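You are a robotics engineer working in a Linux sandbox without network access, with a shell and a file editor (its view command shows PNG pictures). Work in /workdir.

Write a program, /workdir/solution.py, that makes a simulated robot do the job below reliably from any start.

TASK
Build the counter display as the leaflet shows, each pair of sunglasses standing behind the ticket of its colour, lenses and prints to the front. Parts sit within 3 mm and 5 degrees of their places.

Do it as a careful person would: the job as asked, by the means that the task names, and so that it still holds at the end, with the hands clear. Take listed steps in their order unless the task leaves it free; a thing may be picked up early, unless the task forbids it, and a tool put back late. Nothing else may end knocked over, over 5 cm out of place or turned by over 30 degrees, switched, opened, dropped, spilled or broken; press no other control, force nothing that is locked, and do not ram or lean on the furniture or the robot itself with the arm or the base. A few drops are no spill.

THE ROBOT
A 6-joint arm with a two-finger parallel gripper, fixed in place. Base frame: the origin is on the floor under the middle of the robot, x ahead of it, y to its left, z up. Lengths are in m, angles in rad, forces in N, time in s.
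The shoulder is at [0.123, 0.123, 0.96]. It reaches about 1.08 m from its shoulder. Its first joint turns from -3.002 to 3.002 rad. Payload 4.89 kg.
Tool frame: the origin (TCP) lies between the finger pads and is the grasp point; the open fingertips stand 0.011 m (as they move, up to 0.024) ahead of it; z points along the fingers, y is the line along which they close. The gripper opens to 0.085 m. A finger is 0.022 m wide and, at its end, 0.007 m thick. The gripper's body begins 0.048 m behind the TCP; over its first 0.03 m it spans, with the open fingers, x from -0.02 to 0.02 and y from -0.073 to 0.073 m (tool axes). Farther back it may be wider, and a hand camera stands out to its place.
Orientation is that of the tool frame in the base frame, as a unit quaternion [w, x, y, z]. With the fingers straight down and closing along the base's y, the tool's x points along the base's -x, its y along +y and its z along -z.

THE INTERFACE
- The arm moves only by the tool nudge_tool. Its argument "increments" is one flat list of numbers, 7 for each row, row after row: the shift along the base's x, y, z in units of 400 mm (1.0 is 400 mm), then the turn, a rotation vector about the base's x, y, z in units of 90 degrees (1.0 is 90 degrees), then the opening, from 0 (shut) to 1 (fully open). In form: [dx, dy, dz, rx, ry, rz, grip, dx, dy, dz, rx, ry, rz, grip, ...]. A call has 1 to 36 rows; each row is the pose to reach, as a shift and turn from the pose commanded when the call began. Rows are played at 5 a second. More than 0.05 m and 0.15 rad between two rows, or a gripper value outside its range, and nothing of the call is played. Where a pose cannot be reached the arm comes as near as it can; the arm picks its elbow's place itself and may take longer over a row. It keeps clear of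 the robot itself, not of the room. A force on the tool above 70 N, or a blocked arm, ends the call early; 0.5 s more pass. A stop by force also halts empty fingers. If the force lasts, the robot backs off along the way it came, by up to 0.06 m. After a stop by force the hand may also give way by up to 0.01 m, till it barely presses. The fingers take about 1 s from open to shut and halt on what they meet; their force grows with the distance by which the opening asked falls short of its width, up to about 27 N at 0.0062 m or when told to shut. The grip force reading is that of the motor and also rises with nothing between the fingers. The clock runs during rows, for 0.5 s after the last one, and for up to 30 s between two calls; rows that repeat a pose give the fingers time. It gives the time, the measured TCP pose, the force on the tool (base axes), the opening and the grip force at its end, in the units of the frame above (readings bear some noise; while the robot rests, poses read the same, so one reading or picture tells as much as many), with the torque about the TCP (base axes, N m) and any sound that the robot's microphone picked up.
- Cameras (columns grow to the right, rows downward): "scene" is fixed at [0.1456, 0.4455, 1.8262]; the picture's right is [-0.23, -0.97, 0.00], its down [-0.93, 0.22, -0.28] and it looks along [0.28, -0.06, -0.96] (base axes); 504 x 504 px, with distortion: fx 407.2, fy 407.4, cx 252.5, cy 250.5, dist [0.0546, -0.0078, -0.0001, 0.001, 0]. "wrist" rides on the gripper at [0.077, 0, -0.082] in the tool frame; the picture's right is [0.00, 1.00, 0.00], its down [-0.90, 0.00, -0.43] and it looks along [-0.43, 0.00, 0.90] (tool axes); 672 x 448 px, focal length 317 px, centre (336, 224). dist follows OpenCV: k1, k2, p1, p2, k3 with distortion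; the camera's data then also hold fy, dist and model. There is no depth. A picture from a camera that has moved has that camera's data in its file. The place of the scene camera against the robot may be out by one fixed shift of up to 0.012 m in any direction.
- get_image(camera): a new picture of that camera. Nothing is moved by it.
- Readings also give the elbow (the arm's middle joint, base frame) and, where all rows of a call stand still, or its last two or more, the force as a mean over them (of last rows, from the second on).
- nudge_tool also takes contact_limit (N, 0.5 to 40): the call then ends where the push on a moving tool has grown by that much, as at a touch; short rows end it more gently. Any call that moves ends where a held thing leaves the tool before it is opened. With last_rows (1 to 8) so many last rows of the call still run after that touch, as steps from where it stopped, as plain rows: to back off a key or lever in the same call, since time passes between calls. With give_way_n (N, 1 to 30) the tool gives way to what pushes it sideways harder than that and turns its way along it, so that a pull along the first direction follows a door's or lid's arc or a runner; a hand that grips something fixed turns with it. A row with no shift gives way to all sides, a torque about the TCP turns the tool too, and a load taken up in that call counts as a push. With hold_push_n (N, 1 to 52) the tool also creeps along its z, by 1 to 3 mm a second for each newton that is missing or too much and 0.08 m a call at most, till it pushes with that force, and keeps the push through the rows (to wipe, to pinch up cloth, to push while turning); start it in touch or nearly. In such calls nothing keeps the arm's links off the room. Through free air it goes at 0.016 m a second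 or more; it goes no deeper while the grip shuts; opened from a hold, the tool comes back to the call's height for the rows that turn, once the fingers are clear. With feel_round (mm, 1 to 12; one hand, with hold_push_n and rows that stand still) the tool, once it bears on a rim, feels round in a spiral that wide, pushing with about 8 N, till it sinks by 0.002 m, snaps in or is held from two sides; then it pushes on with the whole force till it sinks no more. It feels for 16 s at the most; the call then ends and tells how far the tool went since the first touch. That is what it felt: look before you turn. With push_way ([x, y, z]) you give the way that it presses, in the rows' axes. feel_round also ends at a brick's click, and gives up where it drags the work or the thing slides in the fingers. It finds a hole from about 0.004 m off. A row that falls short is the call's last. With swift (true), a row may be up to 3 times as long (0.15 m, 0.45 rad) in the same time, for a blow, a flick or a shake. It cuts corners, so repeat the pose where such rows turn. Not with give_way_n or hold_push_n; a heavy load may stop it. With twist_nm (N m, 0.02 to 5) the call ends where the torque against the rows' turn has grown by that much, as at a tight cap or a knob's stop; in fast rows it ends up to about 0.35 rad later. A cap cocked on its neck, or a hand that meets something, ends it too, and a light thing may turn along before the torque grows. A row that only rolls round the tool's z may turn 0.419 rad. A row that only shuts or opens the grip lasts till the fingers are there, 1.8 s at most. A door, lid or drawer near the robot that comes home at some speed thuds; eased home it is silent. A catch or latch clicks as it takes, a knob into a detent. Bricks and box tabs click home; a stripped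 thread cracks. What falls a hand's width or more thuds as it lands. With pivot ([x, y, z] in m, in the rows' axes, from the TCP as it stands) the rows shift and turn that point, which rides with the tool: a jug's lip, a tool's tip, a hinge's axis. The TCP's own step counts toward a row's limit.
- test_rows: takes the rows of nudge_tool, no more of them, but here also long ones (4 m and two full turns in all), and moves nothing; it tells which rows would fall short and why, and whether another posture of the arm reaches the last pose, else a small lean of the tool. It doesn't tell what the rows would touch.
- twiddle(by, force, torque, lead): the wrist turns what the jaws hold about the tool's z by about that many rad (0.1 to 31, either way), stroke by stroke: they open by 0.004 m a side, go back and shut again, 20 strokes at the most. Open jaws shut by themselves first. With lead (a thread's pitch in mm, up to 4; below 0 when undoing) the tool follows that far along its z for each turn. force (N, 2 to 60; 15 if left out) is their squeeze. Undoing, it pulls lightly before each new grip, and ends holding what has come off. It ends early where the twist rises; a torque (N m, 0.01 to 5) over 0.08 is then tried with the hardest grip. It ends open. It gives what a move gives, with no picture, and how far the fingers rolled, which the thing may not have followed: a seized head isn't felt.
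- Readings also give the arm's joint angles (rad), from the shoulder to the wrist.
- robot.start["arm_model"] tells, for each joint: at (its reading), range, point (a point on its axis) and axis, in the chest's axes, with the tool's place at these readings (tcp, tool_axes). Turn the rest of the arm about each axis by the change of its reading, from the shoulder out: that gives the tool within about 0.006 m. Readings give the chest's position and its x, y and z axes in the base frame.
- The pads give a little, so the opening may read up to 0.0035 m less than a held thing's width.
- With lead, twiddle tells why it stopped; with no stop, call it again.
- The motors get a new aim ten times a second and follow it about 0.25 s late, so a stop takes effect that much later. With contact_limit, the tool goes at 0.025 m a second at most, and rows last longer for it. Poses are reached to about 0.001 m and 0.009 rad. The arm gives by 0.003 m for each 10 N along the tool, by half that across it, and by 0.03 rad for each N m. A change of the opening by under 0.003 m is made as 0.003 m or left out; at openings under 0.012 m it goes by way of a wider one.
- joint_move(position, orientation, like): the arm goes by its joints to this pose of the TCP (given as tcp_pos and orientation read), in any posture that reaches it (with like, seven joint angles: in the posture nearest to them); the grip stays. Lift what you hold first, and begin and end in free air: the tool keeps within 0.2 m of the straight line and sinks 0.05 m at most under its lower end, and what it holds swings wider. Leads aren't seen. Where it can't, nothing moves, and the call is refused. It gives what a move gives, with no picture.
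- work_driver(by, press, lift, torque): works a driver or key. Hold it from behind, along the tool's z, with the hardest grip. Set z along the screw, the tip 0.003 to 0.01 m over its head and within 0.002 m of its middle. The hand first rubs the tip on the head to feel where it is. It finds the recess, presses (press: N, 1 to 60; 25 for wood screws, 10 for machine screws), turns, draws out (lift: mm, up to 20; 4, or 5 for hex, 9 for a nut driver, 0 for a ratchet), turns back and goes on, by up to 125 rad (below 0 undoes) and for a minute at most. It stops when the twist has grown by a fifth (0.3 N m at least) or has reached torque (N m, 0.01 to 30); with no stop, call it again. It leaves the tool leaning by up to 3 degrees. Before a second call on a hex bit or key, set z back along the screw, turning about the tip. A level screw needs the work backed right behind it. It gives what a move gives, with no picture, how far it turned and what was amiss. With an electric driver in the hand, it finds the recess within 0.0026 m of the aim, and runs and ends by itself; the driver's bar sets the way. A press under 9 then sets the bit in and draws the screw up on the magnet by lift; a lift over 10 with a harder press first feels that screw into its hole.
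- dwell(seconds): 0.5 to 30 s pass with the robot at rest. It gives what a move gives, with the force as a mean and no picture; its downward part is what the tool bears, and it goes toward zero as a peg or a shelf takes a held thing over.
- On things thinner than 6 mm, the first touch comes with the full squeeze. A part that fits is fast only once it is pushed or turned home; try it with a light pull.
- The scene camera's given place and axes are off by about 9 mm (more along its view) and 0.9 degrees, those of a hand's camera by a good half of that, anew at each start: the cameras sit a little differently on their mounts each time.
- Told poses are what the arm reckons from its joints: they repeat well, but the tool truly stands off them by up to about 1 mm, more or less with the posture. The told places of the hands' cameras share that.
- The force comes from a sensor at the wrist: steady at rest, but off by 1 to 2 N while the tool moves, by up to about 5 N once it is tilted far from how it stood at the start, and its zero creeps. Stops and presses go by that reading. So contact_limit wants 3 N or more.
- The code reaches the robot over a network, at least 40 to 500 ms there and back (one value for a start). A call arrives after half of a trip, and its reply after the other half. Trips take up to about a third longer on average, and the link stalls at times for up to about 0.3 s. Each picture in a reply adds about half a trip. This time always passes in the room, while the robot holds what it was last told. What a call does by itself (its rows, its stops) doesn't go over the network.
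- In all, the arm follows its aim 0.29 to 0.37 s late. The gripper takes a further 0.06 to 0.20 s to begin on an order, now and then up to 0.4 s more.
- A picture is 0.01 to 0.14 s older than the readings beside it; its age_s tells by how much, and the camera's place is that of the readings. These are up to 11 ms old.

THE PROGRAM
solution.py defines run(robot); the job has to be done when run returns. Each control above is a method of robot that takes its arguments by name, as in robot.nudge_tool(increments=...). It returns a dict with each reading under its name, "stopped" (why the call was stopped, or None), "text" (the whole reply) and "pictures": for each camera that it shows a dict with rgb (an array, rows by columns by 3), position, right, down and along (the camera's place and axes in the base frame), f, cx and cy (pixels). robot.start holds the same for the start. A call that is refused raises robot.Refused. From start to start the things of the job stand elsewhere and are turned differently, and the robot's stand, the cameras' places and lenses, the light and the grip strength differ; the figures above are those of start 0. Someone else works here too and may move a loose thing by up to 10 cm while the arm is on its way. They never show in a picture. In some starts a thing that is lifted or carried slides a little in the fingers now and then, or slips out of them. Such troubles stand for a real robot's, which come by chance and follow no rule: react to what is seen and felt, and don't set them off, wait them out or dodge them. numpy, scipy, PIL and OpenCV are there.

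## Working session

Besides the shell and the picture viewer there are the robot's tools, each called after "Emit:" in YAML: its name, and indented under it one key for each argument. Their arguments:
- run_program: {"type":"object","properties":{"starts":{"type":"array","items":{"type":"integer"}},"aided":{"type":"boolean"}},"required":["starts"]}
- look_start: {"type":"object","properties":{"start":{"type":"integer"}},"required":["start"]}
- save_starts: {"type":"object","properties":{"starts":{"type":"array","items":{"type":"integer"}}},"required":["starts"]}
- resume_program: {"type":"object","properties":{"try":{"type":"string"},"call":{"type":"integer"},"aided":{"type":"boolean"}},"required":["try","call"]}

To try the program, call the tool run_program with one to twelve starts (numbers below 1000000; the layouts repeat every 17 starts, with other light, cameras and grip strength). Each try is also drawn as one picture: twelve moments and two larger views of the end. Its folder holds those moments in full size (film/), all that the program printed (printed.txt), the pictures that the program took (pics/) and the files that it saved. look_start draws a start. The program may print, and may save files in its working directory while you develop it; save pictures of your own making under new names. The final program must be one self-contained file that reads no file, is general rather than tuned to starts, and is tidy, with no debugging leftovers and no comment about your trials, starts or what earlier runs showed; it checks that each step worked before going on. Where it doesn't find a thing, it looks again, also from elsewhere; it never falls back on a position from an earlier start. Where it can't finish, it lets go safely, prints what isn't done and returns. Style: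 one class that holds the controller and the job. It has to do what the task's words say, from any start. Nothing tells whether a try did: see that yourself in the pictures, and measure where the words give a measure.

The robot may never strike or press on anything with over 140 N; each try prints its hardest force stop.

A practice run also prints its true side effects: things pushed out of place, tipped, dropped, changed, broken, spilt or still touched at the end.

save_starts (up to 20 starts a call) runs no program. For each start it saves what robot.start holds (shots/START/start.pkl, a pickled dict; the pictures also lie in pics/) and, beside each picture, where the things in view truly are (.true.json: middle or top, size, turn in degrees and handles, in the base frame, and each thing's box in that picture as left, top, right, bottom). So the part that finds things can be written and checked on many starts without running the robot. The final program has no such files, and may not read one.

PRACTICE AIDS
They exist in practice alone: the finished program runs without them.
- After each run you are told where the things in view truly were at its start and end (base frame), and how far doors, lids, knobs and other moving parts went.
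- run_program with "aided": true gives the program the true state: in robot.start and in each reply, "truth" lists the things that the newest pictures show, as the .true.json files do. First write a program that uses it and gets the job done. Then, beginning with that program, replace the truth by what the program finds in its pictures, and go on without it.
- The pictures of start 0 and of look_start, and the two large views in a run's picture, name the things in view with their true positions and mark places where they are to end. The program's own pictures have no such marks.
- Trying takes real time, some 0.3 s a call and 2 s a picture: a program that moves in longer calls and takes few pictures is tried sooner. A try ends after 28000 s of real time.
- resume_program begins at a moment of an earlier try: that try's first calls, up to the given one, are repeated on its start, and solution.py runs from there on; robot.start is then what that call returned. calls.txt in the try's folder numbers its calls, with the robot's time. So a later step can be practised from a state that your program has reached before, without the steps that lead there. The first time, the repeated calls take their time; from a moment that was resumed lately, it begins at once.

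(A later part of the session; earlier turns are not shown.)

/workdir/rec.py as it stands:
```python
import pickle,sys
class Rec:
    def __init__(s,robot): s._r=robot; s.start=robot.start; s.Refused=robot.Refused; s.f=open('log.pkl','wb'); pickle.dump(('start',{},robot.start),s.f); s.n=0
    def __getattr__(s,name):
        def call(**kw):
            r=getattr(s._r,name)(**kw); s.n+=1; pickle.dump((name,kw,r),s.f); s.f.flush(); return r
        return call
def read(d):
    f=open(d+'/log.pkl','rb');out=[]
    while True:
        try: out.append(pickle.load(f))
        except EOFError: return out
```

```bash
cd /workdir && sed -n 381,760p part3.py
```

```text
            self.move(self.highest(self.tool, 20), 6.0)

    def pads(self):
        """The frame between the pads that hold a part, with its z plumb down."""
        T = self.tool @ pose(z=fingertip(self.held.width) - 9)
        return T @ turn("y", np.arctan2(-T[2, 0], -T[2, 2]))

    @staticmethod
    def headroom(part, T, opening):
        """How far the tool has to rise from T for its fingertips to pass the part's top."""
        return apply(part.T, part.form.P)[:, 2].max() - apply(T, [(x, 0, fingertip(opening)) for x in (-11, 11)])[:, 2].min()

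    def fit_held(self, view, jolted=False):
        """Measures how the part sits in the fingers; tells how far it has gone.

        By its own weight it can only slide down and swing toward hanging straight; a jolt can move it any way.
        """
        part, form = self.held, self.held.form
        before, anchor, pads = self.tool @ self.grip, self.tool @ part.anchor, self.pads()
        step = 1 / np.linalg.norm(apply(inv(pads) @ anchor, form.P)[:, ::2], axis=1).max()
        weight = apply(inv(pads) @ anchor, form.boxes[0].mean(0))
        hanging = np.clip(-np.arctan2(weight[0], max(weight[2], 8)), -0.7, 0.7)
        jolted = jolted and form is not TICKET
        free = jolted or abs(hanging) > 0.1
        plain = self.in_colour(view, part.colour)
        probes = [(0, 0, 3, 0, 0, 0), (0, 0, 0, 0, 3 * step, 0)]

        def settle(T, loose):
            sigma = (0.3, 0.5, 0.1, 0.003, 0.001, 0.003) if form is MIRROR else (0.3 + 0.4 * loose, 0.5, 0.7, 0.003, 0.003 + 0.012 * loose, 0.003)
            seen = self.fit(form, T, [view], sigma, (), pads, False)
            change = inv(pads) @ seen.T @ inv(anchor) @ pads
            seen.change = np.r_[change[:3, 3], rotvec(change)]
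            seen.worth = (self.search(form, seen.T, [plain], (0,) * 6, (1,) * 6, (), pads, probes)[1]
                          - 0.02 * abs(seen.change[0]) - 0.17 * abs(seen.change[4]))
            return seen

        seen = settle(anchor, jolted)
        if form is not MIRROR:
            slides = np.arange(3 - 6 * jolted, np.clip(self.headroom(part, self.tool, part.width), 4, 24), 6)
            swings = 0.15 * np.arange(round(min(hanging, 0) / 0.15) - jolted, round(max(hanging, 0) / 0.15) + jolted + 1)
            moved = max((settle(self.search(form, pads @ twist((0, 0, slide, 0, swing, 0)) @ inv(pads) @ anchor, [plain],
                                            (1 * free, 0, 3, 0, 0.075 * free, 0), (1, 1, 1, 1, 1.2 * step, 1), (), pads, probes)[0], free)
                         for slide in slides for swing in swings), key=lambda t: t.worth)
            slid = moved.worth > seen.worth + 0.08 and self.convincing(form, moved)
            DBG("held", form.name, "J" * jolted, *[(t.worth, t.good, t.change[:3], np.degrees(t.change[4])) for t in (seen, moved)[:1 + (moved.worth > seen.worth + 0.03)]], "SLID" * int(slid))
            if slid:
                seen, part.anchor = moved, inv(self.tool) @ moved.T
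        DBG.fit(self, form, seen, [view], ())
        if self.convincing(form, seen):
            self.grip = inv(self.tool) @ seen.T
        part.T = self.tool @ self.grip
        return np.linalg.norm(apply(part.T, form.P) - apply(before, form.P), axis=1).max()

    def fit_placed(self, part, views):
        """Fits a part that sits on the display, near its known pose."""
        form, others = part.form, self.around(part)
        flat = form in (CRADLE, HEADER, GLASSES)
        T = self.search(form, part.T, views, (1.5, 1.5, 0, 0, 0, 0.03 * flat), (0.5, 0.5, 1, 1, 1, 0.01), others, None,
                        [(2, 0, 0, 0, 0, 0), (0, 2, 0, 0, 0, 0)])[0]
        return self.weigh(part, self.fit(form, T, views, (0.7, 0.7, 0.3, 0.008, 0.002 if flat else 0.008, 0.015), others), views)

    def fit_base(self, views):
        """Corrects the base's pose by what the views show of it; tells whether it is there."""
        seen = self.fit(BASE, self.base.T, views, (1.5, 1.5, 0.5, 0, 0, 0.004), self.around(self.base))
        DBG("base", seen.good, seen.count, seen.x[:3], np.degrees(seen.x[5]))
        if self.convincing(BASE, seen) and seen.count >= 80:
            self.shift(self.base, seen.T)
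        return self.convincing(BASE, seen)

    def measure_seat(self, seat, view):
        """The pose that a part takes in its seat, from what the picture shows of the base and of the parts beneath."""
        found = self.fit_base([view])
        goal = self.base.T @ seat.at
        offsets = []
        for below in (s for s in seat.on if s.form is not MIRROR):
            part = below.part
            seen = self.fit_placed(part, [view])
            DBG("carrier", part.form.name, seen.good, seen.count, (inv(self.base.T @ below.at) @ seen.T)[:3, 3], np.degrees(rotvec(inv(self.base.T @ below.at) @ seen.T)))
            if self.convincing(part.form, seen):
                part.T, found = seen.T, True
            if part.form is CRADLE:
                share = 1 if seat.form is TICKET else 0.5
                measured = inv(goal) @ part.T @ inv(below.at) @ seat.at
                goal = goal @ pose(*share * measured[:3, 3], share * yaw_of(measured))
            else:
                top = (0, 0, part.form.size[2])
                offsets.append(apply(part.T, top) - apply(self.base.T @ below.at, top))
        if offsets:
            goal = shifted(goal, np.mean(offsets, axis=0) * (1, 1, 0))
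        return goal if found else None

    def insert(self, seat, goal, offsets):
        """Lowers the held part into its seat, trying beside the aim where it lands on the rim; tells whether it went in.

        A push would tip a cradle: sunglasses are only set down, and a ticket is left at its slot's mouth to sink in.
        """
        form, depth, home = seat.form, seat.depth, goal @ inv(self.grip)
        floor, limit, done = {GLASSES: (2, 3, 3.3), MIRROR: (-6, 3, 30)}.get(form, (-6, 8, 0.35 * depth + 0.5))
        for offset in [(0, 0)] if form is GLASSES else offsets:
            aim = shifted(home, goal[:3, :2] @ offset)
            if not self.align(raised(aim, depth + 3), contact_limit=4):
                return False
            if form is TICKET:
                self.play([raised(aim, depth - 0.7)] * 3, contact_limit=3)
                DBG("insert", offset, self.tool[2, 3] - home[2, 3], self.force, (inv(goal) @ self.tool @ self.grip)[:3, 3])
                return True
            heights = np.r_[np.arange(depth + 2, max(depth - 12, 8), -1.0), np.arange(depth - 12, 8, -4),
                            np.arange(floor, min(8, depth + 2), 1.0)[::-1], floor]
            self.play([raised(aim, h) for h in heights], contact_limit=limit)
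            for _ in range(2):
                left = self.tool[2, 3] - home[2, 3]
                if form is GLASSES or not 2 < left < depth - 1:
                    break
                DBG("push on", left, (inv(goal) @ self.tool @ self.grip)[:2, 3])
                self.move(raised(self.tool, floor - left), 3.0 if form is MIRROR else 1.0, contact_limit=limit + 3)
            DBG("insert", offset, self.tool[2, 3] - home[2, 3], self.force, (inv(goal) @ self.tool @ self.grip)[:3, 3])
            if self.tool[2, 3] - home[2, 3] < done:
                return True
            self.move(raised(self.tool, max(depth + 4 - self.tool[2, 3] + home[2, 3], 3)), 4.0)
            if self.fit_held(self.picture(), True) > 1.5:
                break
        return False

    def hover(self, goal, height, extra=0.0):
        """The tool's pose that holds the part so high over a goal, and up to so much higher as the arm reaches."""
        return self.highest(raised(goal @ inv(self.grip), height), extra)

    def lower_onto(self, goal, depth=0.0):
        """Carries the held part over a resting pose and lowers it until it touches."""
        self.travel(self.hover(goal, depth + 8, 25))
        self.fit_held(self.picture())
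        self.move(raised(goal @ inv(self.grip), -6), 2.0, contact_limit=4)
        DBG("rested", self.force, (inv(goal) @ self.tool @ self.grip)[:3, 3])

    def let_go(self, part, T):
        """Opens the fingers round a part that rests at T, and lifts them clear."""
        part.T, self.held = T, None
        if part.form is TICKET:
            self.set_opening(part.width + 3.5)
        self.set_opening(max(part.width + 7, 13))
        self.move(self.within_reach(raised(self.tool, self.headroom(part, self.tool, self.opening) + 18)), 8.0)

    def regrip(self, grasp):
        """Stands the held plate on the base, and takes a new hold on it with the fingers loosely round it."""
        part, rest = self.held, self.base.T @ REST @ grasp.rest
        self.lower_onto(rest)
        self.held = None
        self.set_opening(part.width + 7)
        self.move(rest @ grasp.G, 4.0, contact_limit=8)
        self.set_opening(0)
        part.T = rest
        self.take_hold(part, grasp)
        self.move(raised(self.tool, 25), 6.0)
        self.fit_held(self.picture())

    def place(self, seat, grasp):
        """Carries the held part to its seat, puts it in and lets go."""
        part = self.held
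        for offsets in AIMS:
            beside = self.base.T @ pose(0, -seat.aside) @ seat.at @ grasp.turn
            self.travel(self.hover(beside, seat.depth + 8, 20))
            self.fit_held(self.picture())
            jolted = not self.move(self.hover(beside, seat.depth + 8), 5.0, contact_limit=4)
            view = self.picture()
            if self.fit_held(view, jolted) > 3 or jolted:
                self.move(self.hover(beside, seat.depth + 8), 5.0, contact_limit=4)
                view = self.picture()
            goal = self.measure_seat(seat, view)
            if goal is None:
                self.sight(self.base)
                continue
            goal = goal @ grasp.turn
            if self.move(self.hover(goal, seat.depth + 8), 5.0, contact_limit=4) and self.insert(seat, goal, offsets):
                break
            self.move(self.within_reach(raised(self.tool, 12)), 4.0)
            self.fit_held(self.picture(), True)
        else:
            part.failed.append(grasp.G)
            raise Setback(f"the {seat.form.name} did not go into its seat")
        part.on, part.slot, part.sunk, seat.part = self.base, seat.at, seat.depth, part
        self.let_go(part, goal @ inv(grasp.turn))

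    def in_place(self, seat, part):
        """Whether a part lies within the tolerance of its seat; sunglasses, which have play, are first held to a closer one."""
        ideal = self.base.T @ seat.at
        miss = middle(seat.form, part.T)[:3, 3] - middle(seat.form, ideal)[:3, 3]
        limit = 2.4 if seat.form is GLASSES and len(part.failed) < 2 else 3.2
        return np.linalg.norm(miss[:2]) < limit and abs(miss[2]) < 3 and angle(ideal, part.T) < 5 * DEG

    def sits_right(self, seat, views):
        """Measures a part in its seat; tells whether it is in place, or at least not seen to be out of it."""
        part, ideal = seat.part, self.base.T @ seat.at
        seen = free = self.fit_placed(part, views)
        if seen.count < 100:
            return True
        if part.colour or seen.good < 0.55 and part.form is not MIRROR:
            free = max((self.fit_free(part, raised(seen.T, h), views) for h in (0, min(seat.depth, 10) / 2)), key=lambda fit: fit.worth)
        show = lambda s: (s.good, s.worth, (inv(middle(part.form, ideal)) @ middle(part.form, s.T))[:3, 3], np.degrees(rotvec(inv(ideal) @ s.T)))
        DBG("placed", part.form.name, seen.count, show(seen), show(free))
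        if free.worth > seen.worth + 0.05:
            seen = free
        if self.convincing(part.form, seen):
            part.T = seen.T
        return self.convincing(part.form, seen) and self.in_place(seat, part)

    def check(self, seat):
        """Looks at a part in its seat from two sides; tells whether it is in place."""
        part = seat.part
        views = [self.picture(), self.look(middle(part.form, part.T)[:3, 3], 170 + part.form.size[2] / 2, self.heading, 38 * DEG)]
        self.fit_base(views)
        for below in seat.on:
            if below.form is CRADLE and not self.sits_right(below, views):
                DBG("NOTE cradle off")
        return self.sits_right(seat, views)

    def put_away(self):
        """Sets the held part down where it came from."""
        part = self.held
        goal = part.on.T @ part.slot if part.on else part.origin
        self.lower_onto(goal, part.sunk if part.on else 0)
        self.let_go(part, goal)

    def plan_draw(self, thing, wall, depth, opening, distance):
        """The tool's poses that hook the fingertips so deep behind a wall's top edge and draw it along its y, or None."""
        for tilt, flip in itertools.product((10, 20, 30, 40, 50), (1, -1)):
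            hook = pose(0, -depth * np.tan(tilt * DEG) - 4, -depth, flip * 90 * DEG)
            T = wall @ hook @ turn("y", flip * tilt * DEG) @ DOWN @ pose(11 * flip, 0, -fingertip(opening))
            way = np.array([raised(T, 35), raised(T, 15)] + [shifted(T, wall[:3, 1] * d) for d in np.linspace(0, distance + 4, 8)])
            if self.reaches(way, 3).all() and self.clearance(way, opening, [t for t in self.things if t is not thing]).min() > 3:
                return Record(way=way, opening=opening, shift=wall[:3, 1] * distance)
        return None

    def draw(self, thing, plan):
        """Draws a thing over the table."""
        DBG("draw", plan.shift, np.degrees(np.arccos(-plan.way[0, 2, 2])))
        self.travel(plan.way[0], plan.opening)
        seen = self.fit(thing.form, thing.T, [self.picture()], (2, 2, 0.3, 0, 0, 0.02), self.around(thing))
        if not self.convincing(thing.form, seen):
            raise Setback(f"the {thing.form.name} is no longer where it was")
        way = seen.T @ inv(thing.T) @ plan.way
        self.move(way[2], 3.0, contact_limit=5)
        self.move(way[-1], 4.0, contact_limit=25)
        DBG("drawn", self.force, (inv(way[-1]) @ self.tool)[:3, 3])
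        self.shift(thing, shifted(seen.T, plan.shift))
        self.move(shifted(self.tool, -3 * plan.shift / np.linalg.norm(plan.shift)), 3.0)
        self.move(self.within_reach(raised(self.tool, 45)), 8.0)
        self.sight(thing)

    def bring_base_within_reach(self):
        """Draws the base nearer, by less than 5 cm, where the arm cannot lift a part over its seat."""
        origin = self.base.T
        for _ in range(3):
            spare = min(self.posture(np.array([raised(self.base.T @ seat.at @ G, seat.depth + 8) for cost, G, _ in
                                               self.grasps(seat.form) if cost < 4])).spare.max() for seat in self.seats[:4])
            distance = min(14 - 1.1 * spare, 46 - apart(origin, self.base.T))
            DBG("spare", spare)
            if spare > 8 or distance < 3:
                return
            facing = self.base.T[:2, 1] @ (self.arm.root[:2] - self.base.T[:2, 3]) > 0
            plan = self.plan_draw(self.base, self.base.T @ pose(yaw=0 if facing else np.pi) @ pose(0, -95, 22), 12, 60.0, distance)
            if plan:
                self.draw(self.base, plan)

    def free_cradle(self, part, seat):
        """Draws a cradle by its recess to where it can be grasped."""
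        start = part.T
        others = [np.concatenate(p) for p in zip(*(solids(t.T, t.form.boxes) for t in self.things if t is not part))]
        for distance, side in itertools.product(range(20, 201, 20), range(4)):
            wall = start @ pose(0, 6, 22, side * 90 * DEG) @ pose(0, 78 if side % 2 else 16.5)
            swept = np.array([shifted(start, wall[:3, 1] * d) for d in range(0, distance + 11, 10)])
            room = gaps(*solids(swept, CRADLE.boxes), *others)
            end = (inv(self.bench.T) @ swept[-1])[:2, 3]
            if room.min() < min(room[0, 0] - 1, 5) or (end < self.bench.low + 25).any() or (end > self.bench.high).any():
                continue
            plan = self.plan_draw(part, wall, 4.5, 6.0 if side % 2 else 60.0, distance + 8)
            part.T = swept[-2]
            grasp = plan and self.plan_grasp(part, seat)
            part.T = start
            if grasp:
                return self.draw(part, plan)
        raise Setback("the cradle cannot be drawn to where it can be grasped")

    def choose_part(self, seat):
        """The part for a seat, such that the parts left over suit the seats left over."""
        parts = [t for t in self.things if t.form is seat.form and t.colour == seat.colour and all(s.part is not t for s in self.seats)]
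        seats = [seat] + [s for s in self.seats if s.form is seat.form and s.colour == seat.colour and not s.part and s is not seat]
        if len(parts) == 1 or seat.form is not CRADLE or any(t.astray or t.on for t in parts):
            return min(parts, key=lambda t: (not t.astray and t.on is not self.base, self.radius(t.T)))
        costs = [[getattr(self.plan_grasp(part, s), "cost", 100 + 50 * (s is seat)) for part in parts] for s in seats]
        DBG("NOTE costs", np.array(costs))
        return parts[linear_sum_assignment(costs)[1][0]]

    def fill(self, seat):
        """Brings a part of the right kind to a seat."""
        part = self.choose_part(seat)
        DBG("=====", seat.form.name, seat.colour, seat.at[:3, 3])
        DBG.state(self)
        if part.astray or part.on is self.base:
            self.recover(part, seat)
        else:
            self.sight(part)
        if part.on is self.base and self.in_place(seat, part):
            seat.part = part
            return
        if part.form.lettering and part.on is not self.base:
            self.read_front(part)
        if part.on and part.on.form is TICKET_RACK:
            part.T = part.on.T @ part.slot
        grasp = self.plan_grasp(part, seat)
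        if grasp is None and part.form is CRADLE:
            self.free_cradle(part, seat)
            grasp = self.plan_grasp(part, seat)
        part.origin = part.T
        if grasp is None and part.form is MIRROR:
            first = self.plan_grasp(part, Record(at=REST, on=[], depth=0))
            if first:
                self.pick(part, first)
                part.T = self.base.T @ REST @ first.turn
                grasp = self.plan_grasp(part, seat, first.G[:3, 1])
                grasp.rest = first.turn
                self.regrip(grasp)
        elif grasp:
            self.pick(part, grasp)
        if grasp is None:
            raise Setback(f"no grasp was found for the {part.form.name}")
        self.place(seat, grasp)
        if not self.check(seat):
            DBG("NOTE askew")
            seat.part = None
            part.failed.append(grasp.G)
            raise Setback(f"the {part.form.name} does not sit right")

    def inspect(self):
        """Looks the display over from three sides; gives the seats whose parts are not in place."""
        views = [self.look(apply(self.base.T, (0, 0, 80)), 300, self.heading + swing * DEG, pitch * DEG)
                 for swing, pitch in ((-45, 40), (0, 5), (45, 40))]
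        self.fit_base(views)
        return [seat for seat in self.seats if seat.part and not self.sits_right(seat, views)]

    def fill_seats(self):
        """Fills each empty seat whose carriers are in place, trying anew after a setback."""
        for seat in self.seats:
            for _ in range(5):
                if seat.part or not all(below.part for below in seat.on):
                    break
                try:
                    self.fill(seat)
                except Setback as setback:
                    DBG("SETBACK", setback)
                    seat.trouble = str(setback)
                    if self.held:
                        self.put_away()

    def build(self):
        try:
            if not self.seats:
                self.take_stock()
                DBG.state(self)
            if not self.seats[0].part:
                self.bring_base_within_reach()
            self.fill_seats()
            DBG.state(self)
            for seat in self.inspect():
                DBG("NOTE final", seat.form.name, seat.colour, seat.at[:2, 3])
                if seat.colour:
                    seat.part = None
            self.fill_seats()
            for seat in self.seats:
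                if not seat.part:
                    print("Not done:", seat.form.name, seat.colour or "", getattr(seat, "trouble", ""))
        except Setback as setback:
            print("Not done:", setback)


def run(robot):
    DisplayBuilder(robot).build()
```

```bash
cd /workdir && ls runs | tail -20 && python3 sm.py 022 | cut -c1-220 | head -90; cat dbg.py | head -70
```

```text
018_start37
019_start51
019_start52
019_start53
019_start54
019_start55
019_start56
019_start57
019_start58
020_start55
021_start56
022_start59
022_start60
022_start61
022_start62
022_start63
022_start64
022_start65
022_start66
022_start67
== 022_start59 
  #503 sunglasses green ins 2 | #532 NOTE final ticket blue [-85.0 -81.5]
  #532 ticket blue ins  | #539 NOTE recover ((0.92 0.52 base [-2.43 -4.98 0.03] 0.14) (0.89 0.53 base [-1.74 -3.62 -0.17] 3.83) (0.89 0.
  truth n=15 bad=0 
== 022_start60 
  #58 upright ins 1 | #60 moved? short post None 0.42 250 (5.55)
  #519 sunglasses green ins 1 | #551 NOTE final ticket blue [-85.0 -81.5]
  #551 ticket blue ins  | #558 NOTE recover ((0.89 0.52 base [-0.18 -1.74 0.28] 0.11) (0.85 0.54 base [0.14 0.54 -0.12] 5.38) (0.86 0.54
  truth n=15 bad=0 
== 022_start61 Not done: cradle  the cradle was not found again | Not done: cradle  the cradle was not found again | Not done: cradle  the cradle was not found again | Not done: cra
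  #110 header ins 12 13 -0 | #154 slidJ x-0.2 z6.2 r1 g0.99
  #265 cradle ins  | #276 SETBACK the cradle left the fingers
  #402 cradle ins  | #409 NOTE recover () | #409 SETBACK the cradle was not found again | #415 NOTE final mirror None [0.00 74.0]
  #415 cradle ins  | #422 NOTE recover ((0.17 0.19 base [2.27 56.7 -0.33] 0.10) (0.21 0.19 base [3.41 57.5 1.51] 5.55) (0.23 0.19 b | #422 SETBACK the cradle was not found again
  truth n=13 bad=9 display cradle [-207.   65.  -42.] yaw-25 tilt0; blue ticket [  -1. -158.  -52.] yaw-7 tilt0; blue sunglasses [205. -22. -58.] yaw3 tilt0
== 022_start62 Not done: ticket yellow no grasp was found for the ticket | Not done: sunglasses green the sunglasses was not found again
  #136 tall post ins 0 | #146 slid x0.2 z18.0 r0 g0.89
  #185 short post ins  | #196 SETBACK the short post left the fingers
  #196 short post ins 0 | #203 NOTE recover ((0.80 0.48 None [6.86 -17.8 -0.30] 0.04))
  #249 cradle ins 0 | #259 travel 250 240 -7.06 [17.3 24.3]
  #276 cradle ins 1 | #286 travel 250 240 -8.70 [17.9 8.09] | #289 slid x0.1 z5.2 r0 g0.91
  #349 ticket blue ins 7 | #361 travel 250 240 -2.32 [18.3 14.9]
  #378 ticket yellow ins  | #390 travel 250 240 -14.6 [17.9 15.5] | #390 SETBACK no free way was found
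  #555 sunglasses yellow ins 1 | #567 slid x-1.2 z-0.6 r4 g0.50 | #578 placed sunglasses 1219 (0.61 0.47 [1.85 1.71 0.32] [0.06 -0.02 -2.20]) (0.62 0.47 [1.83 1.70 0.42] [0.13 -0.05 -2.28]) | #578 SETBACK the sunglasses 
  #578 sunglasses yellow ins  | #585 NOTE recover ((0.78 0.50 base [0.22 -0.23 -0.05] 0.34) (0.80 0.49 base [0.13 -0.02 0.09] 0.76) (0.80 0.50
  #608 sunglasses green ins  | #619 SETBACK the sunglasses left the fingers
  #653 ticket yellow ins  | #657 SETBACK no grasp was found for the ticket
  #673 sunglasses green ins  | #680 NOTE recover () | #680 SETBACK the sunglasses was not found again
  truth n=15 bad=1 yellow ticket [ -48.  250. -102.] yaw173 tilt0
== 022_start63 
  #433 sunglasses blue ins  | #437 SETBACK the sunglasses is no longer where it was
  #437 sunglasses blue ins  | #446 SETBACK the fingers did not get hold of the sunglasses
  truth n=15 bad=0 
== 022_start64 Not done: tall post  the tall post was not found again | Not done: tall post  the tall post was not found again | Not done: cradle   | Not done: cradle   | Not done: ti
  #133 tall post ins  | #144 SETBACK the tall post left the fingers
  #207 short post ins 0 | #209 moved? tall post None 0.03 276 ()
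  #301 ticket blue ins  | #314 SETBACK the ticket left the fingers
  #342 ticket yellow ins 7 | #344 moved? ticket blue 0.31 214 (96.6)
  #367 sunglasses blue ins 2 | #369 moved? tall post None 0.10 264 ()
  #392 sunglasses yellow ins 3 | #422 NOTE final ticket yellow [85.0 -81.5]
  #422 tall post ins  | #429 NOTE recover ((0.23 0.22 post rack [-85.2 22.1 0.10] 6.73) (0.18 0.24 post rack [-87.0 20.6 -9.36] 14.6)  | #429 SETBACK the tall post was not found again
  #492 ticket blue ins  | #499 NOTE recover ((0.00 0.00 ticket rack [25.6 -54.1 0.41] 26.0) (0.00 0.00 ticket rack [17.4 -72.7 -1.90] 54 | #499 SETBACK the ticket was not found again
  #527 ticket yellow ins  | #534 NOTE recover ((0.85 0.40 base [0.14 0.23 0.45] 0.05) (0.74 0.35 base [0.07 6.69 0.90] 15.4) (0.79 0.34 ba
  truth n=13 bad=7 display cradle [-228.   14.  -42.] yaw20 tilt0; blue ticket [  70. -125.  -57.] yaw4 tilt0; tall post [353. -14.   0.] yaw10 tilt0
== 022_start65 Not done: header  no grasp was found for the header
  #35 upright ins 19 -1 | #45 slid x0.0 z23.9 r-9 g0.49 | #58 slidJ x-1.0 z5.7 r8 g0.88
  #127 header ins  | #140 SETBACK the header left the fingers
  #163 header ins  | #165 moved? header None 0.34 338 () | #167 moved? header None 0.37 336 () | #169 moved? header None 0.33 381 (211.8) | #173 SETBACK no grasp was found for the header
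  #269 cradle ins 12 10 10 10 10 10 10 10 10 | #412 SETBACK the cradle did not go into its seat | #414 slid x0.0 z8.3 r-1 g0.94
  #417 cradle ins 7 6 7 6 6 1 | 
  #563 ticket blue ins  | #574 SETBACK the ticket left the fingers
  #574 ticket blue ins 6 | #581 NOTE recover ((0.89 0.53 ticket rack [-1.09 -1.31 -0.28] 12.1) (0.89 0.53 ticket rack [-1.53 -1.57 -0.74]
  #707 sunglasses yellow ins 2 | #731 placed sunglasses 1269 (0.69 0.46 [2.14 0.82 0.14] [0.09 0.08 -1.14]) (0.82 0.51 [3.78 0.76 0.26] [0.11 0.12 -1.14]) | #731 SETBACK the sunglasses does not sit right
  #731 sunglasses yellow ins 2 | #738 NOTE recover ((0.74 0.48 base [-0.20 0.41 -0.02] 0.49) (0.76 0.48 base [-0.03 0.67 0.30] 0.91) (0.76 0.48
  #784 sunglasses green ins 2 | #798 slid x-1.3 z1.0 r-6 g0.66 | #808 placed sunglasses 1185 (0.83 0.51 [2.79 1.65 0.46] [-0.18 0.01 -1.45]) (0.84 0.53 [2.88 1.64 0.51] [-0.24 0.09 -1.43]) | #808 SETBACK the sunglasses d
  #808 sunglasses green ins 2 | #815 NOTE recover ((0.79 0.51 base [-0.32 -0.49 0.74] 0.33) (0.78 0.50 base [-0.19 -0.71 1.17] 0.60) (0.78 0.5 | #841 NOTE final ticket blue [-85.0 -81.5] | #841 NOTE final ticket yellow [
  #841 header ins  | #843 moved? header None 0.31 356 () | #845 moved? header None 0.28 358 () | #847 moved? header None 0.38 387 () | #849 moved? header None 0.42 356 (41.7) | #853 SETBACK no grasp was found for the hea
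  #877 ticket blue ins  | #884 NOTE recover ((0.84 0.51 base [0.66 0.30 0.11] 0.11) (0.79 0.49 base [1.58 5.26 0.65] 12.3) (0.82 0.49 ba
  #884 ticket yellow ins  | #891 NOTE recover ((0.90 0.44 base [-0.57 0.20 -0.03] 0.21) (0.82 0.43 base [-0.73 6.34 0.25] 14.2) (0.81 0.42
  truth n=15 bad=0 
== 022_start66 
  #492 sunglasses pink ins  | #496 SETBACK the sunglasses is no longer where it was
  #496 sunglasses pink ins 2 | #498 moved? sunglasses pink 0.36 671 (70.9)
  #522 sunglasses green ins 2 | #554 NOTE final ticket blue [-85.0 -81.5] | #554 NOTE final ticket yellow [85.0 -81.5]
  #554 ticket blue ins  | #561 NOTE recover ((0.85 0.53 base [-0.84 -2.18 0.42] 0.07) (0.88 0.54 base [-0.55 -1.46 0.43] 1.88) (0.91 0.5
  #561 ticket yellow ins  | #568 NOTE recover ((0.94 0.47 base [-0.22 0.61 0.09] 0.19) (0.77 0.44 base [-0.12 6.91 0.32] 14.9) (0.82 0.43 
  truth n=15 bad=0 
== 022_start67 Not done: short post  the short post was not found again | Not done: cradle   | Not done: ticket yellow  | Not done: sunglasses yellow
  #200 short post ins  | #208 SETBACK the short post is no longer where it was
  #435 sunglasses green ins 3 | #437 moved? short post None 0.13 182 () | #468 NOTE final ticket blue [-85.0 -81.5]
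  #468 short post ins  | #475 NOTE recover ((0.22 0.32 post rack [-5.41 -1.53 0.04] 7.09) (0.22 0.25 post rack [-17.1 5.65 -0.24] 23.2) | #475 SETBACK the short post was not found again
  #503 ticket blue ins  | #510 NOTE recover ((0.79 0.48 base [-0.28 -3.26 0.20] 0.18) (0.75 0.43 base [1.91 3.93 -0.33] 16.8) (0.74 0.43
  truth n=14 bad=3 short post [281. 192.  -6.] yaw12 tilt0; yellow ticket [  38. -158.  -52.] yaw1 tilt0; yellow sunglasses [ 175.  116. -108.] yaw-8 tilt0
import numpy as np,pickle,time,io
def forms():
    import main
    return {f.name:f for f in vars(main).values() if isinstance(f,main.Record) and hasattr(f,'P')}
def dump(obj,path):
    F={id(f):n for n,f in forms().items()}
    p=pickle.Pickler(open(path,'wb'));p.persistent_id=lambda o:F.get(id(o));p.dump(obj)
def load(path):
    F=forms();u=pickle.Unpickler(open(path,'rb'));u.persistent_load=lambda n:F[n];return u.load()
class D:
    f=None;robot=None;fits=None;echo=False
    def start(s,robot): s.f=open('dbg.txt','w');s.robot=robot;s.fits=open('fits.pkl','wb');s.t=time.time()
    def fmt(s,x):
        if isinstance(x,np.ndarray): return '['+' '.join(s.fmt(v) for v in x)+']'
        if isinstance(x,(list,tuple)): return '('+' '.join(s.fmt(v) for v in x)+')'
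        if isinstance(x,(float,np.floating)): return ('%.2f'%x if abs(x)<10 else '%.1f'%x)
        return str(x)
    def __call__(s,*a):
        t='#%d '%(s.robot.n if s.robot else 0)+' '.join(s.fmt(x) for x in a)
        if s.f: s.f.write(t+'\n');s.f.flush()
        if s.echo: print(t)
    def move(s,c,goal,options):
        r=c.reading
        snd=[l[:90] for l in r['text'].split('\n') if 'reach' in l or 'sound' in l or 'heard' in l]
        if r['stopped'] or snd: s('  move',str(r['stopped'])[:60],c.tool[:3,3]-goal[:3,3],'gap',c.gap,'F',c.force,snd)
    def view(s,c,v): v.n=s.robot.n if s.robot else 0
    def state(s,c):
        if s.f:
            dump({k:v for k,v in vars(c).items() if k not in('robot','reading')},'state%d.pkl'%s.robot.n);pickle.dump(dict(cast=c.cast),open('state.pkl','wb'))
    def fit(s,c,form,res,views,others):
        if s.fits: pickle.dump(dict(n=s.robot.n,form=form.name,T=res.T,good=res.good,count=res.count,eye=c.eye,views=[v.n for v in views],others=[(o.form.name,o.T) for o in others]),s.fits);s.fits.flush()
DBG=D()
```

```bash
cd /workdir && cat lg.sh; cat tr.py; sh lg.sh 022_start65 127 175 | cut -c1-260; cat wrapper.py
```

```text
# lg.sh run_start [from]
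grep -v -E "travel (None|0|30) |stock|rack |plan " runs/$1/dbg.txt | sed -e 's/stopped in row \([0-9]*\): the force on the tool changed by as much[ a]*/touch@\1 /' | awk -v a=${2:-0} -v b=${3:-9999} '{n=substr($1,2)+0; if(n>=a&&n<=b) print}' | cut -c1-170
# tr.py run name n... : truth of things whose name contains 'name', in the base's frame
import sys,rec,numpy as np
from main import pose,apply,inv,DEG
np.set_printoptions(suppress=True,precision=1)
L=rec.read('runs/'+sys.argv[1]);B=None;want=set(map(int,sys.argv[3:]))
for n,(a,k,r) in enumerate(L):
    tr=r.get('truth') or [];tr=tr['things'] if isinstance(tr,dict) else tr
    for t in tr:
        if 'display base' in t['name']: B=pose(t['centre'][0]*1000,t['centre'][1]*1000,740,t['yaw']*DEG);by=t['yaw']
    if n in want:
        for t in tr:
            if any(x in t['name'] for x in sys.argv[2].split(',')):
                p=apply(inv(B),np.array(t['centre'])*1000)
                print(n,t['name'],p,'yaw %.1f'%((t['yaw']-by+180)%360-180),'tilt',t.get('tilt',0))
#127 base 0.78 692 [-0.16 0.37 0.16] -0.08
#127 placed mirror 493 (0.91 0.67 [0.10 1.36 -0.30] [0.01 -0.14 0.13]) (0.91 0.67 [0.10 1.36 -0.30] [0.01 -0.14 0.13])
#127 ===== header None [0.00 74.0 162.0]
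#131 lettering header None 92.0 True
#131 grasp 8.33 [0.00 0.00 39.0] 0.00 48.0
#133 pregrasp 0.94 225 [0.19 0.27 0.06] [0.00 -0.00 0.02]
#136 gripped 25.8 26.0 [-0.10 -0.10 0.10] [-0.28 -0.41 -0.07]
#137 anchor 0.97 145 [0.30 0.38 -0.01] -0.02
#139 held header  (0.67 0.99 [0.03 -0.02 0.29] 0.02) 
#140   move stopped in row 13: the held thing left the tool; the command [-1.11 -0.28 0.46] gap 0.00 F [-0.20 0.00 -0.50] (heard: thud)
#140 SETBACK the header left the fingers
#140 ===== header None [0.00 74.0 162.0]
#147 NOTE recover ((0.26 0.26 base [1.37 47.8 0.02] 0.10) (0.29 0.31 base [3.50 58.2 -2.20] 20.5) (0.43 0.36 base [3.44 56.9 3.70] 13.1) (0.41 0.35 base [-5.41 55.0 11.7]
#147 SETBACK the header was not found again
#147 ===== header None [0.00 74.0 162.0]
#154 NOTE recover ((0.25 0.26 base [0.91 47.3 0.02] 0.14) (0.46 0.36 base [2.09 56.2 4.07] 11.7) (0.42 0.34 base [0.22 57.8 0.88] 12.9) (0.41 0.34 base [-4.03 54.4 12.8] 
#154 grasp 5.01 [0.00 0.00 39.0] 0.00 48.0
#156 pregrasp 0.37 228 [0.91 1.80 -0.34] [0.02 -0.06 -0.48]
#156 SETBACK the header is no longer where it was
#156 ===== header None [0.00 74.0 162.0]
#163 NOTE recover ((0.27 0.26 base [-3.00 -4.85 0.15] 0.19) (0.44 0.35 base [-2.93 5.17 0.04] 11.9) (0.29 0.30 base [-1.31 6.14 -3.10] 14.4) (0.29 0.32 base [-9.21 5.05 0
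#163 SETBACK the header was not found again
#163 ===== header None [0.00 74.0 162.0]
#165 moved? header None 0.34 338 ()
#167 moved? header None 0.37 336 ()
#169 moved? header None 0.33 381 (211.8)
#171 lettering header None 25.3 True
#173 SETBACK no grasp was found for the header
#173 ===== tall post None [-85.0 16.0 6.00]
#175 grasp 4.08 [0.00 2.15 90.3] 8.00 38.0
import sys,os; sys.path.insert(0,'/workdir')
import main,dbg
from rec import Rec
def run(robot):
    robot=Rec(robot); dbg.DBG.start(robot)
    if os.path.exists('/workdir/resume.txt'):
        c=main.DisplayBuilder.__new__(main.DisplayBuilder)
        vars(c).update(dbg.load('/workdir/'+open('/workdir/resume.txt').read().strip()));c.robot=robot
        c.take_reading(robot.dwell(seconds=0.5));c.build()
    else: main.run(robot)
```

```bash
cd /workdir && python3 tr.py 022_start65 header 131 133 139 143 145 147 163 165 169 171; cat z1.py; cat viz.py | head -40
```

```text
from viz import *
# z1.py run x0 x1 y0 y1 scale percol n... : raw crops (rotated)
c,V,F,L=load('runs/'+sys.argv[1],{int(a) for a in sys.argv[8:]})
x0,x1,y0,y1=map(int,sys.argv[2:6]);s=float(sys.argv[6]);per=int(sys.argv[7]);ims=[]
for a in sys.argv[8:]:
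    v=V[int(a)];im=np.clip(v.rgb[::-1,::-1,::-1]*min(2,215/np.percentile(v.rgb,97)),0,255).astype(np.uint8)[y0:y1,x0:x1]
    im=cv2.resize(im,None,fx=s,fy=s,interpolation=cv2.INTER_CUBIC);cv2.putText(im,a,(3,14),0,.5,(0,255,255));ims.append(im)
stack([ims[i:i+per] for i in range(0,len(ims),per)],'v/a.png')
import sys,pickle,glob,numpy as np,cv2
import main,rec
from main import *
from dev import stack
np.set_printoptions(suppress=True,precision=2,linewidth=200)
FORMS={f.name:f for f in vars(main).values() if isinstance(f,Record) and hasattr(f,'P')}
class R: pass
def rundir(s): return s if '/' in str(s) else sorted(glob.glob('runs/*_start%s'%s))[-1]
def load(s,want=None):
    d=rundir(s);L=rec.read(d);r=R();r.start=L[0][2];c=DisplayBuilder(r);V={}
    for n,(name,kw,res) in enumerate(L[1:],1):
        if name=='get_image':
            if want is None or n in want:
                cam=kw['camera'];V[n]=c.make_view(res['pictures'][cam],cam=='wrist');V[n].n=n
        elif 'tcp_pos' in res: c.take_reading(res)
    F=[];f=open(d+'/fits.pkl','rb')
    try:
        while True: F.append(pickle.load(f))
    except EOFError: pass
    c.eye=F[-1]['eye'];c.table=740.
    try: c.cast=pickle.load(open(d+'/state.pkl','rb'))['cast']
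    except Exception: pass
    return c,V,F,L
def overlay(c,v,items,s=2,crop=None):
    im=cv2.resize(np.clip(v.rgb[...,::-1]*min(2,215/np.percentile(v.rgb,97)),0,255).astype(np.uint8),None,fx=s,fy=s,interpolation=cv2.INTER_CUBIC);U=[np.zeros((0,2))]
    for k,(m,T,others) in enumerate(items):
        uv=c.visible(v,m,T,others).uv
        U.append(uv)
        for p in uv: cv2.circle(im,tuple(np.clip(np.round(((p+.5)*s-.5)*16),-99999,99999).astype(int)),12,[(0,0,255),(0,255,0),(255,0,255),(255,255,0)][k%4],-1,cv2.LINE_AA,4)
    U=np.vstack(U)
    if crop is not None and len(U):
        a=(np.maximum(U.min(0)-crop,0)*s).astype(int);b=((U.max(0)+crop)*s).astype(int);im=im[a[1]:b[1],a[0]:b[0]]
    im=np.ascontiguousarray(im[::-1,::-1]);cv2.putText(im,str(v.n),(3,14),0,.5,(0,255,255));return im
def items(F,n,only=None):
    return [(f.get('mouth') or FORMS[f['form']],f['T'],[Record(form=FORMS[a],T=T) for a,T in f['others']]) for f in F if f['n']==n and f['views'][-1]==n and (only is None or only in f['form'])]
if __name__=='__main__':
    # viz.py start scale percol n n n ...   (n:form crops to that form; n: draws nothing)
    s,per=float(sys.argv[2]),int(sys.argv[3]);specs=[a.split(':') for a in sys.argv[4:]]
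    c,V,F,L=load(sys.argv[1],{int(a[0]) for a in specs})
    ims=[overlay(c,V[int(a[0])],items(F,int(a[0]),(a[1] or '-') if len(a)>1 else None),s,25 if len(a)>1 else None) for a in specs]
```

```bash
cd /workdir && python3 z1.py 022_start65 0 672 0 448 0.8 2 143 145 147 171 && python3 -c "
import rec
L=rec.read('runs/022_start65')
for n in (133,143,147,171):
    tr=L[n][2].get('truth'); 
    print(n,L[n][0],[t for t in (tr['things'] if isinstance(tr,dict) else tr) if 'head' in t['name'] or 'sign' in t['name'] or 'base' in t['name']], [t['name'] for t in (tr['things'] if isinstance(tr,dict) else tr)])
print(L[140][2]['text'])
"
```

```text
133 get_image [{'name': 'display base', 'centre': [0.531, 0.53, 0.751], 'size': [0.35, 0.19, 0.022], 'yaw': -46.0, 'tilt': 0, 'foot_top_z': [0.74, 0.762]}] ['display base', 'short post', 'display cradle', 'blue ticket', 'blue sunglasses', 'short post', 'display cradle', 'yellow ticket', 'yellow sunglasses', 'tall post', 'display cradle', 'pink ticket', 'pink sunglasses', 'tall post', 'display cradle', 'green ticket']
143 get_image [{'name': 'display base', 'centre': [0.531, 0.53, 0.751], 'size': [0.35, 0.19, 0.022], 'yaw': -46.0, 'tilt': 0, 'foot_top_z': [0.74, 0.762]}] ['display base', 'short post', 'display cradle', 'blue ticket', 'blue sunglasses', 'short post', 'display cradle', 'yellow ticket', 'yellow sunglasses', 'tall post', 'display cradle', 'pink ticket', 'pink sunglasses', 'tall post', 'display cradle', 'green ticket']
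147 get_image [{'name': 'display base', 'centre': [0.531, 0.53, 0.751], 'size': [0.35, 0.19, 0.022], 'yaw': -46.0, 'tilt': 0, 'foot_top_z': [0.74, 0.762]}] ['display base', 'short post', 'display cradle', 'blue ticket', 'blue sunglasses', 'short post', 'display cradle', 'yellow ticket', 'yellow sunglasses', 'tall post', 'display cradle', 'pink ticket', 'pink sunglasses', 'tall post', 'display cradle', 'green ticket']
171 get_image [{'name': 'display base', 'centre': [0.531, 0.53, 0.751], 'size': [0.35, 0.19, 0.022], 'yaw': -46.0, 'tilt': 0, 'foot_top_z': [0.74, 0.762]}] ['display base', 'short post', 'display cradle', 'blue ticket', 'blue sunglasses', 'short post', 'display cradle', 'yellow ticket', 'yellow sunglasses', 'tall post', 'display cradle', 'pink ticket', 'pink sunglasses', 'tall post', 'display cradle', 'green ticket']
time_s: 300.3
tcp_pos: [0.5506, 0.5496, 0.979]
orientation: [0.0, 0.387, 0.922, 0.001]
ft_force: [-0.2, 0.0, -0.5]
torque: [-0.01, -0.04, 0.01]
finger_gap: 0.0
gripper_force: 29.4
joint angles: [0.658, 0.607, 0.0, 1.192, 1.799, 1.569, 1.454]
elbow: [0.2469, 0.1539, 1.3089]
joints allow a turn about the tool's z of: [1.571, -4.363]
chest position: [-0.0001, -0.0001, 0.9601]
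chest axes: [[1.0, 0.0, 0.0001], [0.0, 1.0, 0.0001], [-0.0001, -0.0001, 1.0]]
heard: thud
stopped in row 13: the held thing left the tool; the commanded pose is now the measured one
```

View /workdir/v/a.png

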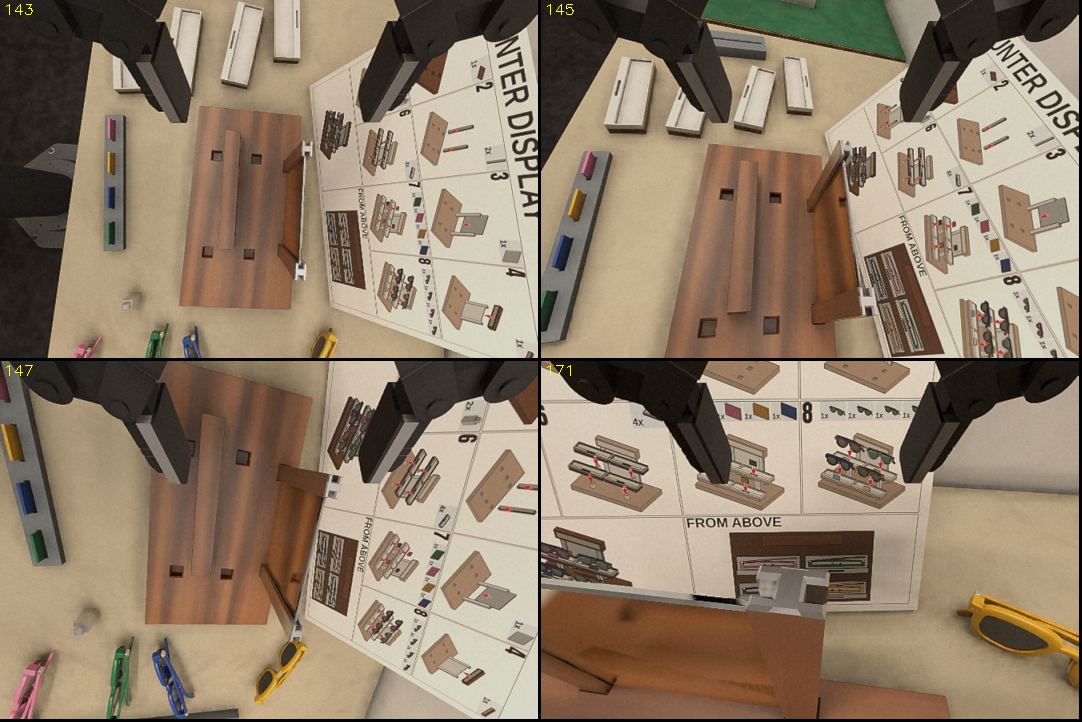

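```bash
cd /workdir && cat t16.py; grep -H "left the tool" runs/0*/dbg.txt | cut -c1-170 | head -40
```

```text
import sys,glob,re,numpy as np,rec
for d in [d for a in sys.argv[1:] for d in sorted(glob.glob('runs/'+a+'*'))]:
    ls=open(d+'/dbg.txt').read().split('\n');L=None
    for i,l in enumerate(ls):
        if 'left the fingers' in l and 'SETBACK' in l:
            L=L or rec.read(d);n=int(l.split()[0][1:]);g=[int(m.split()[0][1:]) for m in ls[:i] if ' gripped' in m][-1]
            head=[m for m in ls[:i] if '=====' in m][-1].split();name=(head[3]+' ' if head[2] in('ticket','sunglasses') else '')+head[2]
            p0=np.array(L[g][2]['tcp_pos'])*1000
            way=['%d:%s g%.0f%s'%(k,(np.array(L[k][2]['tcp_pos'])*1000-p0).round().astype(int).tolist(),L[k][2]['finger_gap']*1000,' '+str(L[k][2]['stopped'])[:22] if L[k][2]['stopped'] else '') for k in range(g+1,n+1) if L[k][0]!='get_image']
            def tr(k):
                t=L[k][2].get('truth') or [];t=t['things'] if isinstance(t,dict) else t
                return [t for t in t if name.replace('tall','tall post').replace('short','short post') in t['name'] or (name=='header' and 'sign' in t['name'])]
            before=min(tr(g+1),key=lambda t:np.linalg.norm(np.array(t['centre'])*1000-p0),default=None)
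            after=[t for k in range(n+1,min(n+8,len(L))) for t in tr(k)]
            a=min(after,key=lambda t:np.linalg.norm(np.array(t['centre'])*1000-p0),default=None)
            print(d[5:],name,' '.join(way),'=>',a and before and ((np.subtract(a['centre'],before['centre'])*1000).round().tolist(),'yaw',a['yaw']-before['yaw'],'tilt',a.get('tilt')))
runs/016_start41/dbg.txt:#518   move stopped in row 8: the held thing left the tool; the commande [0.00 0.20 0.70] gap 0.00 F [0.60 0.20 -1.40] ()
runs/017_start36/dbg.txt:#180   move stopped in row 9: the held thing left the tool; the commande [0.18 -0.53 -0.90] gap 0.00 F [-0.30 -0.30 -0.20] ()
runs/017_start36/dbg.txt:#302   move stopped in row 6: the held thing left the tool; the commande [0.31 0.13 -9.38] gap 0.00 F [-0.20 -0.30 -0.20] ()
runs/019_start54/dbg.txt:#158   move stopped in row 8: the held thing left the tool; the commande [-0.30 -0.10 0.50] gap 0.00 F [0.60 -0.10 0.00] ()
runs/019_start54/dbg.txt:#529   move stopped in row 8: the held thing left the tool; the commande [0.10 0.00 -0.50] gap 0.00 F [-0.20 -0.10 -0.70] ()
runs/019_start56/dbg.txt:#141   move stopped in row 8: the held thing left the tool; the commande [0.70 -0.22 -5.50] gap 0.00 F [0.70 -0.60 -1.30] ()
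runs/019_start56/dbg.txt:#203   move stopped in row 8: the held thing left the tool; the commande [-0.30 0.20 -0.20] gap 0.00 F [-0.20 0.00 -1.30] ()
runs/022_start61/dbg.txt:#274   move stopped in row 8: the held thing left the tool; the commande [-0.10 0.00 0.40] gap 33.6 F [0.20 0.70 -0.30] ()
runs/022_start62/dbg.txt:#196   move stopped in row 5: the held thing left the tool; the commande [198.1 -436.2 70.1] gap 0.00 F [0.90 -0.30 -0.30] ()
runs/022_start62/dbg.txt:#619   move stopped in row 5: the held thing left the tool; the commande [204.8 -289.0 -133.0] gap 0.00 F [0.60 0.60 0.10] ()
runs/022_start64/dbg.txt:#144   move stopped in row 5: the held thing left the tool; the commande [259.5 -366.1 30.5] gap 0.00 F [1.00 0.00 -0.20] ()
runs/022_start64/dbg.txt:#314   move stopped in row 8: the held thing left the tool; the commande [-11.4 -44.5 -0.27] gap 0.00 F [1.20 1.20 0.20] ()
runs/022_start65/dbg.txt:#140   move stopped in row 13: the held thing left the tool; the command [-1.11 -0.28 0.46] gap 0.00 F [-0.20 0.00 -0.50] (heard: thud)
runs/022_start65/dbg.txt:#574   move stopped in row 9: the held thing left the tool; the commande [-0.01 0.08 0.20] gap 0.00 F [0.40 -0.20 -0.90] ()
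```

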